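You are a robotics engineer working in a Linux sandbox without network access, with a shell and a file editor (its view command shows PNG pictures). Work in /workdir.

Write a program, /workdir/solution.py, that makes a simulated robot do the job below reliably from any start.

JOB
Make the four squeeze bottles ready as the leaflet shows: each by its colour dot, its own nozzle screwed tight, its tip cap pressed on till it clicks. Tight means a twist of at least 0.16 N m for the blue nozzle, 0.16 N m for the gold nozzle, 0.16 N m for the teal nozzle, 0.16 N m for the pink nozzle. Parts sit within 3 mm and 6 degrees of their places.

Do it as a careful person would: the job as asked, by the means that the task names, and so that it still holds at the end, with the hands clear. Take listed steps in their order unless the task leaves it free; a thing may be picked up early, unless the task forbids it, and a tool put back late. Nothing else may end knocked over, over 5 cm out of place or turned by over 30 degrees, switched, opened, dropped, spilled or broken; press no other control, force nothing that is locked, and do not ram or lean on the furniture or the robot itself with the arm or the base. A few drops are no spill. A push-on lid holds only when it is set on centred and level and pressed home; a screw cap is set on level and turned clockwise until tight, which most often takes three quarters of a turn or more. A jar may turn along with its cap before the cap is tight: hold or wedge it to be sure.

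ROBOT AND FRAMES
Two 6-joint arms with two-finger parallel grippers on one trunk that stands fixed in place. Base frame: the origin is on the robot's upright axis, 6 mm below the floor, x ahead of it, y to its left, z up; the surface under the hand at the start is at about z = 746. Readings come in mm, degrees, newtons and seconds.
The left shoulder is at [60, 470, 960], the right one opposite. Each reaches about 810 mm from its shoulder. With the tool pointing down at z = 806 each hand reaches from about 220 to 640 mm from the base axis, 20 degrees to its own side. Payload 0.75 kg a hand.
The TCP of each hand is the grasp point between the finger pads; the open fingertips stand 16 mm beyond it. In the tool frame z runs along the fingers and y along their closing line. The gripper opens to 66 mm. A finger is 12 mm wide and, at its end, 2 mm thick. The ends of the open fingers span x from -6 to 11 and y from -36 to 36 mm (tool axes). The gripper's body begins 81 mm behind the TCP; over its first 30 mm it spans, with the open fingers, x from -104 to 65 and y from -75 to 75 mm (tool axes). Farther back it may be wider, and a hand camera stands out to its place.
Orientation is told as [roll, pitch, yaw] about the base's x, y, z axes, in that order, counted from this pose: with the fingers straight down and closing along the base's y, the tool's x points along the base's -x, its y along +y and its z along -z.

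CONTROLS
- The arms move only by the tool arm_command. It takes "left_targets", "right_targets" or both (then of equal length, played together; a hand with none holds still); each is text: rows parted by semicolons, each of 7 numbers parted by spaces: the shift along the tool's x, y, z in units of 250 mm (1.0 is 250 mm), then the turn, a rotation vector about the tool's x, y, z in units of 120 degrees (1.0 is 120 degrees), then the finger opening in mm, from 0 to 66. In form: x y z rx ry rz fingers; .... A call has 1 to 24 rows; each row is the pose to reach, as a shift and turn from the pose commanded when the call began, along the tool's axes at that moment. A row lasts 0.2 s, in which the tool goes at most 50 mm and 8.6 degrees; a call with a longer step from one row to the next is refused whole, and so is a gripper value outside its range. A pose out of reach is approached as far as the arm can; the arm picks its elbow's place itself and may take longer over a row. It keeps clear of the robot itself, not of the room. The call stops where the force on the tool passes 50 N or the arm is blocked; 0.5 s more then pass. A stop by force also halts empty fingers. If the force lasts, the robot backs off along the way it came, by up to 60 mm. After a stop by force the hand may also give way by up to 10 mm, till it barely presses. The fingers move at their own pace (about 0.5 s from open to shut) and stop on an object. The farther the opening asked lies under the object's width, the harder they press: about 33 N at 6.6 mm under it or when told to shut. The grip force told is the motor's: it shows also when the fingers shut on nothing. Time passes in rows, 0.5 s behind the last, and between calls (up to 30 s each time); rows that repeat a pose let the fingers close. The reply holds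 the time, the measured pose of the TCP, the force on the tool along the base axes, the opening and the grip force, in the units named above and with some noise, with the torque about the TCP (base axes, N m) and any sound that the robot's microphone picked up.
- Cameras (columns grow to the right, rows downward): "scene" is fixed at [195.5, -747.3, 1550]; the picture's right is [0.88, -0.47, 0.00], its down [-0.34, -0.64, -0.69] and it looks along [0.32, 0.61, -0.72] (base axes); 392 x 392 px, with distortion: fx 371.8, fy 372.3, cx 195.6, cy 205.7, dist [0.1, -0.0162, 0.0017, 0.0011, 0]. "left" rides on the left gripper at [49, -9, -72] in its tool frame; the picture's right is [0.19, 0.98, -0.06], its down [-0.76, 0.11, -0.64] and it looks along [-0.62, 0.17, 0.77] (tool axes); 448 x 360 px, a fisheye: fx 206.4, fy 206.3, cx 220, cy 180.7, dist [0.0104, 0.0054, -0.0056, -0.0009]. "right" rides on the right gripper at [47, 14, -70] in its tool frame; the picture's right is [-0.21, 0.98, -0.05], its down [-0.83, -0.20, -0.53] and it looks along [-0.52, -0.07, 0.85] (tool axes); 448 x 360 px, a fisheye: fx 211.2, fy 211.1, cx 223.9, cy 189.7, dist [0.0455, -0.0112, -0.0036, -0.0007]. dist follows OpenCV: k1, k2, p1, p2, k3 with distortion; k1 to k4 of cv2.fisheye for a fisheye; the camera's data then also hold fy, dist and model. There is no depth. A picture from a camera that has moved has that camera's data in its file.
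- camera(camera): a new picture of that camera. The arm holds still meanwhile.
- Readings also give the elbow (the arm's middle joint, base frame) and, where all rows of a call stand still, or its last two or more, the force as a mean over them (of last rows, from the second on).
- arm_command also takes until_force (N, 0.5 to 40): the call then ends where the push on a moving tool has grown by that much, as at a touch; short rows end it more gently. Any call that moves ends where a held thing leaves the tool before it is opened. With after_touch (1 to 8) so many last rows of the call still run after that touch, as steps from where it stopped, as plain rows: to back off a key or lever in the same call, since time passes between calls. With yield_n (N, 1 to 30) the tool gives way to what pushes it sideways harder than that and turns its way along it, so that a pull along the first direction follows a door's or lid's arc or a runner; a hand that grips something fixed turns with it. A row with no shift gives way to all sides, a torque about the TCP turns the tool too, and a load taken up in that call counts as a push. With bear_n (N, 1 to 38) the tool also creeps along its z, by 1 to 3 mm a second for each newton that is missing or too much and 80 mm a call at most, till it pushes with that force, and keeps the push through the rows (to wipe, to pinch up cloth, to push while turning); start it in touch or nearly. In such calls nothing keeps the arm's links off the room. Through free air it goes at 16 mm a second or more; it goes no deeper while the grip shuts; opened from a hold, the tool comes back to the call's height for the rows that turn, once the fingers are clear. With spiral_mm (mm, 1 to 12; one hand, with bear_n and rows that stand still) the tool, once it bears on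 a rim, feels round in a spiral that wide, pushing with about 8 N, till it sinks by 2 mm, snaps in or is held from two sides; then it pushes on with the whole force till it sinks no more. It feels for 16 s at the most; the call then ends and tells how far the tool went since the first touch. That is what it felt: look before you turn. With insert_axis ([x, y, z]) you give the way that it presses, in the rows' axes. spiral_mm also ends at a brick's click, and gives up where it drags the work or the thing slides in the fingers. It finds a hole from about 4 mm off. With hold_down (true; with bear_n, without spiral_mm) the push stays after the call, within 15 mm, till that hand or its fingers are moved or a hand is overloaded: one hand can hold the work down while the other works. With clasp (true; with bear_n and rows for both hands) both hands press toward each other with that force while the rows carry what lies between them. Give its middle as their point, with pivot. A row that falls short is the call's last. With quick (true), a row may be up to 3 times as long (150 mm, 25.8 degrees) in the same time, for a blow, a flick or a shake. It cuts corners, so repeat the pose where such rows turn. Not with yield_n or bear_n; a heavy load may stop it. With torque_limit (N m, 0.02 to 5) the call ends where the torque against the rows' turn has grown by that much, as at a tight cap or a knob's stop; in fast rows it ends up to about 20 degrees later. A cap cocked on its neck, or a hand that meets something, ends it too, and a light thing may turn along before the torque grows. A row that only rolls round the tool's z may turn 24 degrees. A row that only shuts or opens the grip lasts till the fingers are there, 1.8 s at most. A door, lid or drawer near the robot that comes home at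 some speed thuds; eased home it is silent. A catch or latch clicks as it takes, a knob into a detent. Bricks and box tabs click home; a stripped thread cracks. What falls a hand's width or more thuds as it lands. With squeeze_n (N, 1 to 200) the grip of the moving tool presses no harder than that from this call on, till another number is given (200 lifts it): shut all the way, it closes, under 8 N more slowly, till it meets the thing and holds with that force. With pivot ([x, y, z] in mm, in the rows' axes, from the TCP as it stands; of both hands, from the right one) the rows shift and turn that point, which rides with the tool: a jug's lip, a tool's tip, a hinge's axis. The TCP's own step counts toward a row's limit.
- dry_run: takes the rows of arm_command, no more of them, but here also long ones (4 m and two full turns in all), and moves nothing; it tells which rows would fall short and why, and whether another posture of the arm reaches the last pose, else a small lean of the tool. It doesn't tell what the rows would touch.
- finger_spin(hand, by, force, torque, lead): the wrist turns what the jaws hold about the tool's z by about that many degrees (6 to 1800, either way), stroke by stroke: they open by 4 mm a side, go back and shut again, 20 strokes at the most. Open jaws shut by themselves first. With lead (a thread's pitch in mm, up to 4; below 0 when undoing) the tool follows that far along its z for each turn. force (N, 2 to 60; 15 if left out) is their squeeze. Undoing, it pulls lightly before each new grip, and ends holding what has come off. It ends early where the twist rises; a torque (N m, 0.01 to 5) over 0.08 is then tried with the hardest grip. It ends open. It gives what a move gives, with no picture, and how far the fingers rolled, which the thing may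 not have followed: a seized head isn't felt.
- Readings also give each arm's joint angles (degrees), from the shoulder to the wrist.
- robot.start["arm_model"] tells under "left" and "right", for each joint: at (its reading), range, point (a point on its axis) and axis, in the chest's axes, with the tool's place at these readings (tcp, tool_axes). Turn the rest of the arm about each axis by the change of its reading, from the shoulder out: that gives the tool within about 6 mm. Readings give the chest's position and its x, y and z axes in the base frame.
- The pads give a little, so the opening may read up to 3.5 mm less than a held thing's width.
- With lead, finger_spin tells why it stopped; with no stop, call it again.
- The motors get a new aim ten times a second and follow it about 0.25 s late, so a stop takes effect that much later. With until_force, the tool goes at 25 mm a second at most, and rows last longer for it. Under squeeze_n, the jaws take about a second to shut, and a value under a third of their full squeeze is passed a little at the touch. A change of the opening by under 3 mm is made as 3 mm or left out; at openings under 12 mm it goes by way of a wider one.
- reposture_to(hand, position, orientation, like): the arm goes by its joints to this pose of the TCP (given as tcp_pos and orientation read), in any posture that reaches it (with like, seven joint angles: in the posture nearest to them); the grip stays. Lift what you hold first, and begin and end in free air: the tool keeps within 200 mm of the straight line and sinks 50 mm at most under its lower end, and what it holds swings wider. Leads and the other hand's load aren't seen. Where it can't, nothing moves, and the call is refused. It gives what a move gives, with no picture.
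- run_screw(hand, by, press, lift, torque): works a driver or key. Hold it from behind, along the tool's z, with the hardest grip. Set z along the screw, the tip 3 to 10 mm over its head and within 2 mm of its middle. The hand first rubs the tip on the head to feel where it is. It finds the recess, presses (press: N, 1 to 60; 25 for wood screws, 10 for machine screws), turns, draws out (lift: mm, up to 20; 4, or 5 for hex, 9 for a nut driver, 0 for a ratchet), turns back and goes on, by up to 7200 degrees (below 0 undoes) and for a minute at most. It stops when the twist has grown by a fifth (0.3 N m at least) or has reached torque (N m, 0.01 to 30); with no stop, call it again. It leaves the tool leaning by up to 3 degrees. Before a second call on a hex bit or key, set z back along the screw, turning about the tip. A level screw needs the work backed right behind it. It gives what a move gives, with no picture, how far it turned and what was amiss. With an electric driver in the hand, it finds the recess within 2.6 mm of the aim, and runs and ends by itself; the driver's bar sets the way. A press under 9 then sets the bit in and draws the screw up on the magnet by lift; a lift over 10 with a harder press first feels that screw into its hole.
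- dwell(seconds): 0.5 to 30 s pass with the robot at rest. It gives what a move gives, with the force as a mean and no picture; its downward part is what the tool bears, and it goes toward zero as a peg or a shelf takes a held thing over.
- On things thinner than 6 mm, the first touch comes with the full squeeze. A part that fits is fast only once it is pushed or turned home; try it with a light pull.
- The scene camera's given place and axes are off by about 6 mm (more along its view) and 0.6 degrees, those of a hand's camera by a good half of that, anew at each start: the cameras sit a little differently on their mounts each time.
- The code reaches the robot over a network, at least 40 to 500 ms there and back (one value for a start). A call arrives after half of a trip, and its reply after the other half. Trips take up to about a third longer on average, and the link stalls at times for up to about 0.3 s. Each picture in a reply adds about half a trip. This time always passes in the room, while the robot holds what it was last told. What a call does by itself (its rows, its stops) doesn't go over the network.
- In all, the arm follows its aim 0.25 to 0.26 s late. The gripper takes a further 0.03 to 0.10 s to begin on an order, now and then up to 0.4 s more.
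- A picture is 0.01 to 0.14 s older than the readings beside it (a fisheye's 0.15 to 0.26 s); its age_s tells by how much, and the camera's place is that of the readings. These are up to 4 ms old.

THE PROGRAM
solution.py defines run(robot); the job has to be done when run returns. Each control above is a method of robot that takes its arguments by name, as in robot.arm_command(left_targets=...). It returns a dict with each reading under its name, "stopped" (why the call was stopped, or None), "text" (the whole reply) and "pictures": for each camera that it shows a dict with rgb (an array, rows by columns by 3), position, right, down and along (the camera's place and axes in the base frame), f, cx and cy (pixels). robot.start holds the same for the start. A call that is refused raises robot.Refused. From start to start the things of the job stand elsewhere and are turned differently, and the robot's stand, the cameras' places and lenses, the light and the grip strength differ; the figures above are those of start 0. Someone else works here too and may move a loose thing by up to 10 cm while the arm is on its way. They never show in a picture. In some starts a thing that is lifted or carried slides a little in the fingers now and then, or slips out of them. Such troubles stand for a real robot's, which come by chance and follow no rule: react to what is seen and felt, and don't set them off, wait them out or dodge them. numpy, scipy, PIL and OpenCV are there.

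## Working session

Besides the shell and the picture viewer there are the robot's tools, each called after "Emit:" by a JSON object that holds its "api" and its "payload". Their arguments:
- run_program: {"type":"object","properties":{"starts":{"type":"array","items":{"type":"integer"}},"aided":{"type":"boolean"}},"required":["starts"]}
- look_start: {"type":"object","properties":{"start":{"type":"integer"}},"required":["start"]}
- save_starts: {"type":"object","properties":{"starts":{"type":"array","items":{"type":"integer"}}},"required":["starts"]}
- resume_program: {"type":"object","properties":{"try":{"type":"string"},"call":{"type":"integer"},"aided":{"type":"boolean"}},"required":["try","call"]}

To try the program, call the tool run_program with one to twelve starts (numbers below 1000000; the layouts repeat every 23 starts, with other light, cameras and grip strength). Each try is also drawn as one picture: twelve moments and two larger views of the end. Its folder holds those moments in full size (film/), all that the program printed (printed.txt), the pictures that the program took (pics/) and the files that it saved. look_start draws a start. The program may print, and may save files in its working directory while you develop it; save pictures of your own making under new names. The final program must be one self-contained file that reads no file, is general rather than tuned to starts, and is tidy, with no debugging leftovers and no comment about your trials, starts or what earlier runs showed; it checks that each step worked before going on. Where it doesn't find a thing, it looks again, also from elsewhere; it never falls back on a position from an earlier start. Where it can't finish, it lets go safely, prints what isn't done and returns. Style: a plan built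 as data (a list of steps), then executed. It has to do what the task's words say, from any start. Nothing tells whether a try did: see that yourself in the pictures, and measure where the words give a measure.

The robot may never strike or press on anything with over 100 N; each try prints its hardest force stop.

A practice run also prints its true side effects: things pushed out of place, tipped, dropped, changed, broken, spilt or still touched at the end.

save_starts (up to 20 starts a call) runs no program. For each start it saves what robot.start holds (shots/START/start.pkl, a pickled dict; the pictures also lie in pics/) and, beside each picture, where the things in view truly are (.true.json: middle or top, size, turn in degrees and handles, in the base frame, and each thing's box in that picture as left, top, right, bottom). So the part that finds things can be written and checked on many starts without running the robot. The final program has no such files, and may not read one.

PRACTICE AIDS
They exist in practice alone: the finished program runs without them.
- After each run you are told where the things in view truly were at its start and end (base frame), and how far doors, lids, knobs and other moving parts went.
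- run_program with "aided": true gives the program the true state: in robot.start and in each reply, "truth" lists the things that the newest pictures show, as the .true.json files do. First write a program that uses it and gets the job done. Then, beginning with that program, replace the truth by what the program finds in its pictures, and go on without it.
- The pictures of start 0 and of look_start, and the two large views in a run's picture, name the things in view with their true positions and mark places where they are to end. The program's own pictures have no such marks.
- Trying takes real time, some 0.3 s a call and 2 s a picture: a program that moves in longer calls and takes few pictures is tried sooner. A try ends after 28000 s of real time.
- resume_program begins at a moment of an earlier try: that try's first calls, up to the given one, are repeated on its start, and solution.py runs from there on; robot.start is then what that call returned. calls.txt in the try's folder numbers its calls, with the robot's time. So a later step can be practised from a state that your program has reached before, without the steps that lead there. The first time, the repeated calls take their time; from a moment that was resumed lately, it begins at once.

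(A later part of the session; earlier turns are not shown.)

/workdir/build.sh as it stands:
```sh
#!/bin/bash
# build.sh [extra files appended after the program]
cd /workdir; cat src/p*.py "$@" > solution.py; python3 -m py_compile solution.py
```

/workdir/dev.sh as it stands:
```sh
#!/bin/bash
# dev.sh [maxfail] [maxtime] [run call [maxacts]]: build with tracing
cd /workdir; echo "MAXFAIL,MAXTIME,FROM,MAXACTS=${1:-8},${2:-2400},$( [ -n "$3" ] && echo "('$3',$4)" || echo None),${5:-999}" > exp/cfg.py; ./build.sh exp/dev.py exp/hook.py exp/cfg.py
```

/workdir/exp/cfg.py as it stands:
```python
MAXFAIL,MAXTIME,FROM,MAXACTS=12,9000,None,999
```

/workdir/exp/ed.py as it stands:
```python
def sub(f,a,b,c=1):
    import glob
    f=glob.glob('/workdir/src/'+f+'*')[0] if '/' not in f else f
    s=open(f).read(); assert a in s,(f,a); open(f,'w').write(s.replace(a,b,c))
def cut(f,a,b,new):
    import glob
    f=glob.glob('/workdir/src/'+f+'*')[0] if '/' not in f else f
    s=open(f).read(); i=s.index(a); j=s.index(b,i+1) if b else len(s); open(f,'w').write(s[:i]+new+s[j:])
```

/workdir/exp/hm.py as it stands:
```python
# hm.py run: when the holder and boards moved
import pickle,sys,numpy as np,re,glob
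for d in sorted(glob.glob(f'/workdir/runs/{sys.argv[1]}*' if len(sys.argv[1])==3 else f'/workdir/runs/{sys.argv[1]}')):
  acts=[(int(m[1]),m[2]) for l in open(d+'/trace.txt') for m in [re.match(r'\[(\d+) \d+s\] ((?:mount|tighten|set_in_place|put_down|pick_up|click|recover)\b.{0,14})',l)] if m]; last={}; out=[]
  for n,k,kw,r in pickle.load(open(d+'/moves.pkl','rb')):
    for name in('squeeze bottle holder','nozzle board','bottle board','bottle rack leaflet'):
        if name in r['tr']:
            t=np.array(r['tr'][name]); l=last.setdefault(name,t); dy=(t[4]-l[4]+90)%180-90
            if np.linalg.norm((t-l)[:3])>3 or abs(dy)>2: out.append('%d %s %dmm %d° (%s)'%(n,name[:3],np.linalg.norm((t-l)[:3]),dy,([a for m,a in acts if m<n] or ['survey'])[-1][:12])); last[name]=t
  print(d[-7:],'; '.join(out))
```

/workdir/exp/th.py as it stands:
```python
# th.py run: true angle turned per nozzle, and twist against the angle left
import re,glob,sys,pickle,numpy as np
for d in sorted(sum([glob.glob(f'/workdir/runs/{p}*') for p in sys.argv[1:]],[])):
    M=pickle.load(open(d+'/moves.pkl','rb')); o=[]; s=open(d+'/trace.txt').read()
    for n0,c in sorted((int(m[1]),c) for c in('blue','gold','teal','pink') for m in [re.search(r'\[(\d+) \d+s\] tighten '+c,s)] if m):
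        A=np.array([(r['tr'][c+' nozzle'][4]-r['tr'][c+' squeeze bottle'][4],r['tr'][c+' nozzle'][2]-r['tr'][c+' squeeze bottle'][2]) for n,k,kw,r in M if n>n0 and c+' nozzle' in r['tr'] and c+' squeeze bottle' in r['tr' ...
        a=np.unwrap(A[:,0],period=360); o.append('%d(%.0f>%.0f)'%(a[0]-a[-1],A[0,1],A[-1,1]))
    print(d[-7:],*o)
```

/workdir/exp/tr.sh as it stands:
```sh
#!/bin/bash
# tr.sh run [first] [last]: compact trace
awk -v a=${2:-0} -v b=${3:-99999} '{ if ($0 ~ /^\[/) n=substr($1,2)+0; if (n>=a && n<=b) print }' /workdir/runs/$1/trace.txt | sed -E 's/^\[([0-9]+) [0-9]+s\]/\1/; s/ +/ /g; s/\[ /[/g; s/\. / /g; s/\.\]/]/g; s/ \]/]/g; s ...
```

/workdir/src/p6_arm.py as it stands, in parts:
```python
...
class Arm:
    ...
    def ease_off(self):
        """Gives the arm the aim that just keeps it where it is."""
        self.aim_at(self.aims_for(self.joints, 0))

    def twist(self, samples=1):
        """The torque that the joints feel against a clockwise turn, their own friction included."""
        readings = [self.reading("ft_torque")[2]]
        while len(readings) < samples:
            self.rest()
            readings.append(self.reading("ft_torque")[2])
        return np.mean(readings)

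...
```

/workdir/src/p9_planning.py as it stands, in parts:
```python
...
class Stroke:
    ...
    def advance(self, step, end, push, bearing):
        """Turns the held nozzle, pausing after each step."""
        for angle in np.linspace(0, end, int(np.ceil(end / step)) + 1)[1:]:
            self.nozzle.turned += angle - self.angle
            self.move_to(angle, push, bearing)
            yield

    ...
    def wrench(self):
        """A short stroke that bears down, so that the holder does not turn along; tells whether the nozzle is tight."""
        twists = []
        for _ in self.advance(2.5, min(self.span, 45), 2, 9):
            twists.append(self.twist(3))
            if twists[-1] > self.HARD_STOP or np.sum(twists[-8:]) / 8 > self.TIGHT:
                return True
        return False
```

Emit:
{"api": "run_program", "payload": {"starts": [94,95,96,98,101], "aided": true}}

```text
start 94: the program ran to its end; ended at 2767 s after 1957 calls; force stops 0; side effects: none; picture: runs/051_start94/film.png
truly, at the start (base frame, mm): squeeze bottle holder middle [471.0, -66.0, 752.0], turned 88.0 degrees; blue squeeze bottle middle [416.0, 250.0, 789.0], turned 100.0 degrees; gold squeeze bottle middle [322.0, 274.0, 789.0], turned 86.0 degrees; teal squeeze bottle middle [396.0, 47.0, 752.0], turned 179.0 degrees; pink squeeze bottle middle [517.0, 144.0, 789.0], turned -53.0 degrees; blue nozzle middle [630.0, -478.0, 747.0], turned 62.0 degrees; gold nozzle middle [643.0, -283.0, 755.0], turned 153.0 degrees; teal nozzle middle [652.0, -339.0, 755.0], turned -167.0 degrees; pink nozzle middle [547.0, -326.0, 755.0], turned -63.0 degrees; blue tip cap middle [247.0, -252.0, 739.0], turned -57.0 degrees; gold tip cap middle [467.0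, -427.0, 747.0], turned 62.0 degrees; teal tip cap middle [391.0, -251.0, 747.0], turned -50.0 degrees; pink tip cap middle [250.0, -328.0, 739.0], turned 138.0 degrees; nozzle board middle [530.0, -351.0, 736.0], turned -86.0 degrees; bottle board middle [452.0, 241.0, 736.0], turned -89.0 degrees
truly, at the end (base frame, mm): squeeze bottle holder middle [471.0, -66.0, 752.0], turned 88.0 degrees; blue squeeze bottle middle [461.0, -163.0, 792.0], turned 178.0 degrees; gold squeeze bottle middle [462.0, -98.0, 792.0], turned -2.0 degrees; teal squeeze bottle middle [464.0, -33.0, 792.0], turned -94.0 degrees; pink squeeze bottle middle [466.0, 32.0, 792.0], turned -94.0 degrees; blue nozzle middle [461.0, -163.0, 849.0], turned -153.0 degrees; gold nozzle middle [462.0, -98.0, 849.0], turned -145.0 degrees; teal nozzle middle [464.0, -33.0, 849.0], turned -114.0 degrees; pink nozzle middle [466.0, 32.0, 849.0], turned -117.0 degrees; blue tip cap middle [461.0, -163.0, 868.0], turned -91.0 degrees; gold tip cap middle [462.0, -98.0, 868.0], turned -103.0 degrees; teal tip cap middle [464.0, -33.0, 868.0], turned 169.0 degrees; pink tip cap middle [466.0, 32.0, 868.0], turned -133.0 degrees; nozzle board middle [530.0, -351.0, 736.0], turned -86.0 degrees; bottle board middle [452.0, 241.0, 736.0], turned -89.0 degrees
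Setback: the right arm has fallen short
All four bottles are ready.
[1957 2084s] cpu 72

start 95: the program ran to its end; ended at 3054 s after 2433 calls; force stops 0; side effects: none; picture: runs/051_start95/film.png
truly, at the start (base frame, mm): squeeze bottle holder middle [579.0, -78.0, 766.0], turned 54.0 degrees; blue squeeze bottle middle [662.0, 145.0, 803.0], turned 145.0 degrees; gold squeeze bottle middle [590.0, 325.0, 803.0], turned -117.0 degrees; teal squeeze bottle middle [428.0, 199.0, 803.0], turned 102.0 degrees; pink squeeze bottle middle [514.0, 183.0, 803.0], turned -111.0 degrees; blue nozzle middle [570.0, -472.0, 776.0], turned 134.0 degrees; gold nozzle middle [621.0, -242.0, 769.0], turned 10.0 degrees; teal nozzle middle [640.0, -309.0, 769.0], turned -142.0 degrees; pink nozzle middle [534.0, -303.0, 769.0], turned 47.0 degrees; blue tip cap middle [365.0, -363.0, 761.0], turned -72.0 degrees; gold tip cap middle [383.0, -416.0, 761.0], turned -148.0 degrees; teal tip cap middle [336.0, -221.0, 752.0], turned -30.0 degrees; pink tip cap middle [410.0, -376.0, 765.0], turned -54.0 degrees; nozzle board middle [503.0, -364.0, 750.0], turned -95.0 degrees; bottle board middle [576.0, 228.0, 750.0], turned -101.0 degrees
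truly, at the end (base frame, mm): squeeze bottle holder middle [579.0, -78.0, 766.0], turned 53.0 degrees; blue squeeze bottle middle [513.0, -153.0, 807.0], turned 53.0 degrees; gold squeeze bottle middle [553.0, -100.0, 807.0], turned 142.0 degrees; teal squeeze bottle middle [592.0, -47.0, 807.0], turned 52.0 degrees; pink squeeze bottle middle [630.0, 6.0, 807.0], turned -37.0 degrees; blue nozzle middle [513.0, -153.0, 864.0], turned -175.0 degrees; gold nozzle middle [553.0, -100.0, 864.0], turned -76.0 degrees; teal nozzle middle [592.0, -47.0, 864.0], turned 125.0 degrees; pink nozzle middle [630.0, 6.0, 864.0], turned -51.0 degrees; blue tip cap middle [513.0, -153.0, 884.0], turned -134.0 degrees; gold tip cap middle [553.0, -100.0, 884.0], turned 168.0 degrees; teal tip cap middle [592.0, -47.0, 884.0], turned -163.0 degrees; pink tip cap middle [630.0, 6.0, 884.0], turned 79.0 degrees; nozzle board middle [502.0, -364.0, 750.0], turned -95.0 degrees; bottle board middle [576.0, 228.0, 750.0], turned -101.0 degrees
Setback: the left arm has fallen short
Setback: the teal nozzle has moved
Setback: the gold pocket is not where it was
All four bottles are ready.
[2433 2515s] cpu 73

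start 96: the program ran to its end; ended at 3373 s after 2636 calls; force stops 0; side effects: none; picture: runs/051_start96/film.png
truly, at the start (base frame, mm): squeeze bottle holder middle [597.0, 154.0, 754.0], turned -73.0 degrees; blue squeeze bottle middle [434.0, 605.0, 791.0], turned 50.0 degrees; gold squeeze bottle middle [535.0, 401.0, 791.0], turned -37.0 degrees; teal squeeze bottle middle [435.0, 447.0, 791.0], turned -13.0 degrees; pink squeeze bottle middle [633.0, 544.0, 791.0], turned 134.0 degrees; blue nozzle middle [582.0, -73.0, 757.0], turned 149.0 degrees; gold nozzle middle [587.0, -251.0, 757.0], turned -136.0 degrees; teal nozzle middle [645.0, -24.0, 757.0], turned 140.0 degrees; pink nozzle middle [525.0, -92.0, 757.0], turned 134.0 degrees; blue tip cap middle [436.0, -171.0, 749.0], turned -103.0 degrees; gold tip cap middle [306.0, -191.0, 740.0], turned 68.0 degrees; teal tip cap middle [440.0, -31.0, 749.0], turned -103.0 degrees; pink tip cap middle [455.0, -94.0, 749.0], turned -114.0 degrees; nozzle board middle [535.0, -136.0, 738.0], turned -92.0 degrees
truly, at the end (base frame, mm): squeeze bottle holder middle [597.0, 154.0, 754.0], turned -77.0 degrees; blue squeeze bottle middle [582.0, 251.0, 794.0], turned -169.0 degrees; gold squeeze bottle middle [597.0, 187.0, 794.0], turned -169.0 degrees; teal squeeze bottle middle [611.0, 124.0, 794.0], turned -168.0 degrees; pink squeeze bottle middle [627.0, 60.0, 794.0], turned 102.0 degrees; blue nozzle middle [582.0, 251.0, 851.0], turned -90.0 degrees; gold nozzle middle [597.0, 187.0, 851.0], turned -45.0 degrees; teal nozzle middle [611.0, 124.0, 851.0], turned 47.0 degrees; pink nozzle middle [627.0, 60.0, 851.0], turned -136.0 degrees; blue tip cap middle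 [582.0, 251.0, 870.0], turned 39.0 degrees; gold tip cap middle [597.0, 187.0, 870.0], turned -21.0 degrees; teal tip cap middle [611.0, 124.0, 870.0], turned -109.0 degrees; pink tip cap middle [627.0, 60.0, 870.0], turned -148.0 degrees; bottle board middle [536.0, 484.0, 738.0], turned -103.0 degrees
Setback: stopped in row 20 (right hand): the held thing left the tool; the commanded pose is now the measured 
Setback: the teal nozzle has slipped out of the fingers
All four bottles are ready.
[2636 2632s] cpu 89

start 98: the program ran to its end; ended at 3353 s after 2429 calls; force stops 0; side effects: none; picture: runs/051_start98/film.png
truly, at the start (base frame, mm): squeeze bottle holder middle [517.0, 30.0, 752.0], turned -12.0 degrees; blue squeeze bottle middle [486.0, 241.0, 789.0], turned -40.0 degrees; gold squeeze bottle middle [456.0, 361.0, 789.0], turned -173.0 degrees; teal squeeze bottle middle [579.0, 353.0, 789.0], turned -155.0 degrees; pink squeeze bottle middle [555.0, 223.0, 789.0], turned 38.0 degrees; blue nozzle middle [511.0, -377.0, 756.0], turned -98.0 degrees; gold nozzle middle [665.0, -222.0, 743.0], turned 73.0 degrees; teal nozzle middle [627.0, -359.0, 756.0], turned 108.0 degrees; pink nozzle middle [605.0, -429.0, 756.0], turned -161.0 degrees; blue tip cap middle [401.0, -292.0, 739.0], turned 52.0 degrees; gold tip cap middle [363.0, -351.0, 739.0], turned -77.0 degrees; teal tip cap middle [443.0, -197.0, 739.0], turned -44.0 degrees; pink tip cap middle [415.0, -400.0, 739.0], turned -33.0 degrees; bottle board middle [557.0, 268.0, 737.0], turned -85.0 degrees; nozzle board middle [611.0, -356.0, 737.0], turned -109.0 degrees
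truly, at the end (base frame, mm): squeeze bottle holder middle [519.0, 38.0, 752.0], turned -16.0 degrees; blue squeeze bottle middle [429.0, 70.0, 791.0], turned -16.0 degrees; gold squeeze bottle middle [491.0, 54.0, 791.0], turned 73.0 degrees; teal squeeze bottle middle [551.0, 37.0, 791.0], turned -108.0 degrees; pink squeeze bottle middle [612.0, 20.0, 791.0], turned 163.0 degrees; blue nozzle middle [429.0, 70.0, 846.0], turned -150.0 degrees; gold nozzle middle [491.0, 54.0, 846.0], turned -92.0 degrees; teal nozzle middle [551.0, 37.0, 846.0], turned -151.0 degrees; pink nozzle middle [612.0, 20.0, 846.0], turned 174.0 degrees; blue tip cap middle [429.0, 70.0, 864.0], turned -91.0 degrees; gold tip cap middle [491.0, 54.0, 864.0], turned -101.0 degrees; teal tip cap middle [551.0, 37.0, 864.0], turned -109.0 degrees; pink tip cap middle [612.0, 20.0, 864.0], turned -134.0 degrees; bottle board middle [557.0, 268.0, 737.0], turned -85.0 degrees; nozzle board middle [610.0, -357.0, 737.0], turned -109.0 degrees
All four bottles are ready.
[2429 2648s] cpu 68

start 101: the program ran to its end; ended at 3505 s after 2954 calls; force stops 0; side effects: none; picture: runs/051_start101/film.png
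truly, at the start (base frame, mm): squeeze bottle holder middle [624.0, 87.0, 760.0], turned -116.0 degrees; blue squeeze bottle middle [696.0, 341.0, 798.0], turned -151.0 degrees; gold squeeze bottle middle [360.0, 348.0, 788.0], turned 25.0 degrees; teal squeeze bottle middle [435.0, 317.0, 788.0], turned 70.0 degrees; pink squeeze bottle middle [618.0, 360.0, 798.0], turned -25.0 degrees; blue nozzle middle [628.0, -353.0, 755.0], turned 68.0 degrees; gold nozzle middle [637.0, -275.0, 764.0], turned 78.0 degrees; teal nozzle middle [646.0, -86.0, 764.0], turned 148.0 degrees; pink nozzle middle [547.0, -292.0, 764.0], turned 33.0 degrees; blue tip cap middle [406.0, -133.0, 756.0], turned 71.0 degrees; gold tip cap middle [308.0, -291.0, 746.0], turned 12.0 degrees; teal tip cap middle [421.0, -189.0, 756.0], turned -170.0 degrees; pink tip cap middle [471.0, -302.0, 756.0], turned -93.0 degrees; nozzle board middle [562.0, -224.0, 745.0], turned -79.0 degrees
truly, at the end (base frame, mm): squeeze bottle holder middle [624.0, 87.0, 760.0], turned -118.0 degrees; blue squeeze bottle middle [677.0, 171.0, 800.0], turned 152.0 degrees; gold squeeze bottle middle [646.0, 112.0, 800.0], turned -29.0 degrees; teal squeeze bottle middle [616.0, 55.0, 800.0], turned 150.0 degrees; pink squeeze bottle middle [585.0, -3.0, 800.0], turned -120.0 degrees; blue nozzle middle [677.0, 171.0, 857.0], turned 111.0 degrees; gold nozzle middle [646.0, 112.0, 857.0], turned 171.0 degrees; teal nozzle middle [616.0, 55.0, 857.0], turned 165.0 degrees; pink nozzle middle [585.0, -3.0, 857.0], turned 170.0 degrees; blue tip cap middle [677.0, 171.0, 877.0], turned 117.0 degrees; gold tip cap middle [646.0, 112.0, 877.0], turned -82.0 degrees; teal tip cap middle [616.0, 55.0, 877.0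], turned -131.0 degrees; pink tip cap middle [585.0, -3.0, 877.0], turned -131.0 degrees; bottle board middle [644.0, 400.0, 745.0], turned -101.0 degrees; nozzle board middle [562.0, -224.0, 745.0], turned -78.0 degrees
Setback: the left arm has fallen short
Setback: the left arm has fallen short
All four bottles are ready.
[2954 2976s] cpu 81
```

```bash
cd /workdir && ./build.sh && cmp solution.py exp/solution_050.py && cd exp && python3 th.py 051 && python3 hm.py 051 && for s in 94 95 101; do echo "== $s"; ./tr.sh 051_start$s | grep -v " fit " | grep -B4 -A2 "fallen short" | cut -c1-220; done
```

```text
tart101 748(63>57) 749(63>57) 750(63>57) 748(63>57)
start94 674(62>57) 674(62>57) 674(62>57) 673(62>57)
start95 608(62>57) 609(62>57) 608(62>57) 608(62>57)
start96 688(63>57) 688(63>57) 687(63>57) 687(63>57)
start98 767(61>55) 766(61>55) 767(61>55) 767(61>55)
tart101 
start94 
start95 
start96 1487 squ 3mm -2° (tighten teal); 2126 squ 3mm -2° (tighten blue)
start98 844 squ 3mm 1° (tighten pink); 1526 squ 3mm -3° (tighten teal); 1704 squ 3mm -1° (tighten gold)
== 94
1523 close_on -> w-0.9 [-0.1 -0.5 -1.4 -0.2 0.1 0]
1536 run_down -> 1 11:2 23:-2 35:1 46:-3 58:2 70:0 81:6 93:6 105:8 116:17 116:13! turned 676 true -331 holder [471 -66] 88.0
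1542 close_on -> w-1.2 [-0.2 0 0.2 0 -0.1 0.1]
1548 wrench -> 1 2:17! 5:52! turned 681 true -331 holder [471 -66] 88.0
Setback: the right arm has fallen short
1549 recover
1551 find_holder
== 95
1027 close_on -> w-0.8 [-1.2 0.6 -1.5 0.5 0.1 0]
1042 run_down -> 1 10:13 10:9! 20:10 20:8! 30:26 30:21! turned 630 true -14 holder [579 -78] 54.0
1059 close_on -> w-1.2 [0 0.3 0.8 -0.2 -0.1 0.1]
1083 wrench -> 1 2:31! 5:35! 7:18! 10:27! 12:14! 15:10! 17:12! 20:25! turned 650 true -14 holder [579 -78] 54.0
Setback: the left arm has fallen short
1084 recover
1086 find_holder
== 101
1525 close_on -> w-1.3 [0.6 -0.8 1.1 0 -0.2 0.1]
1529 run_down -> 1 10:21 10:17! turned 760 true 26 holder [623 88] -116.0
1541 close_on -> w-1.3 [0.4 -0.3 0 -0.1 -0.2 -0.1]
1568 wrench -> 1 2:10! 5:19! 7:19! 10:14! 12:24! 15:17! 17:32! 20:32! 22:42! turned 782 true 15 holder [622 88] -117.0
Setback: the left arm has fallen short
1570 recover
1572 find_holder
--
1998 close_on -> w-1.3 [0.2 0.4 -0.1 0 0.1 0.1]
2012 run_down -> 1 12:3 24:0 36:10 36:9! 48:15 48:20! turned 768 true -149 holder [623 88] -117.0
2029 close_on -> w-1.3 [0.8 -0.4 3 0 -0.2 0.1]
2065 wrench -> 1 2:18! 5:21! 7:24! 10:23! 12:21! 15:19! 17:5! 20:16! 22:20! 25:32! 27:30! 30:31! turned 798 true 201 holder [623 88] -117.0
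Setback: the left arm has fallen short
2067 recover
2069 find_holder
```

```bash
cd /workdir/exp && for s in 96 98; do echo "== $s"; ./tr.sh 051_start$s | grep -E "wrench|run_down|rehearse" | grep -B1 -E "wrench" | cut -c1-260; done
```

```text
== 96
991 run_down -> 1 10:15 10:11! turned 700 true -233 holder [597 153] -73.0
1014 wrench -> 1 2:10! 5:16! 7:40! turned 707 true -238 holder [597 154] -73.0
--
1490 run_down -> 1 11:5 22:2 33:5 45:0 56:11 56:8! 67:40 67:36! turned 697 true 215 holder [600 153] -75.0
1505 wrench -> 1 2:22! 5:57! turned 702 true 215 holder [600 154] -75.0
--
1820 run_down -> 1 12:0 24:0 36:4 48:1 60:3 72:7 84:12 84:14! turned 684 true 131 holder [600 153] -75.0
1840 wrench -> 1 2:8! 5:13! 7:13! 10:54! turned 694 true 124 holder [599 153] -76.0
--
2106 run_down -> 1 11:0 23:1 35:0 46:0 58:5 70:-1 81:0 93:4 105:1 116:7 128:9 128:12! turned 688 true 86 holder [598 154] -76.0
2128 wrench -> 1 2:8! 5:12! 7:14! 10:8! 12:45! turned 700 true 79 holder [597 154] -77.0
== 98
1095 run_down -> 1 10:12 10:9! 20:3 30:16 30:13! turned 790 true -344 holder [521 32] -11.0
1117 wrench -> 1 2:21! 5:20! 7:36! turned 797 true 11 holder [521 32] -12.0
--
1498 run_down -> 1 11:4 22:0 33:4 44:-1 55:3 66:11 66:10! 77:12 77:11! turned 777 true -33 holder [521 32] -12.0
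1531 wrench -> 1 2:6! 5:13! 7:11! 10:15! 12:33! 15:35! 17:37! turned 795 true -44 holder [521 38] -16.0
--
1839 run_down -> 1 11:13 11:13! turned 781 true -154 holder [520 38] -15.0
1861 wrench -> 1 2:13! 5:16! 7:19! 10:16! 12:14! 15:38! turned 796 true -165 holder [519 40] -15.0
--
2062 run_down -> 1 11:3 23:0 35:2 46:8 58:19 58:18! turned 758 true -121 holder [520 39] -15.0
2093 wrench -> 1 2:21! 5:17! 7:22! 10:25! 12:24! 15:20! 17:39! turned 775 true -134 holder [520 39] -15.0
```

```bash
cd /workdir/exp && python3 - <<'E'
exec(open('ed.py').read())
sub('p9','''        twists = []
        for _ in self.advance(2.5, min(self.span, 45), 2, 9):
            twists.append(self.twist(3))
            if twists[-1] > self.HARD_STOP or np.sum(twists[-8:]) / 8 > self.TIGHT:
                return True
        return False''','''        twists, tight = [], False
        for _ in self.advance(2.5, min(self.span, 45), 2, 9):
            twists.append(self.twist(3))
            tight = twists[-1] > self.HARD_STOP or np.sum(twists[-8:]) / 8 > self.TIGHT
            if tight:
                break
        self.arm.ease_off()
        return tight''')
E
cd .. && ./dev.sh 12 9000
```

```text
(no output)
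```

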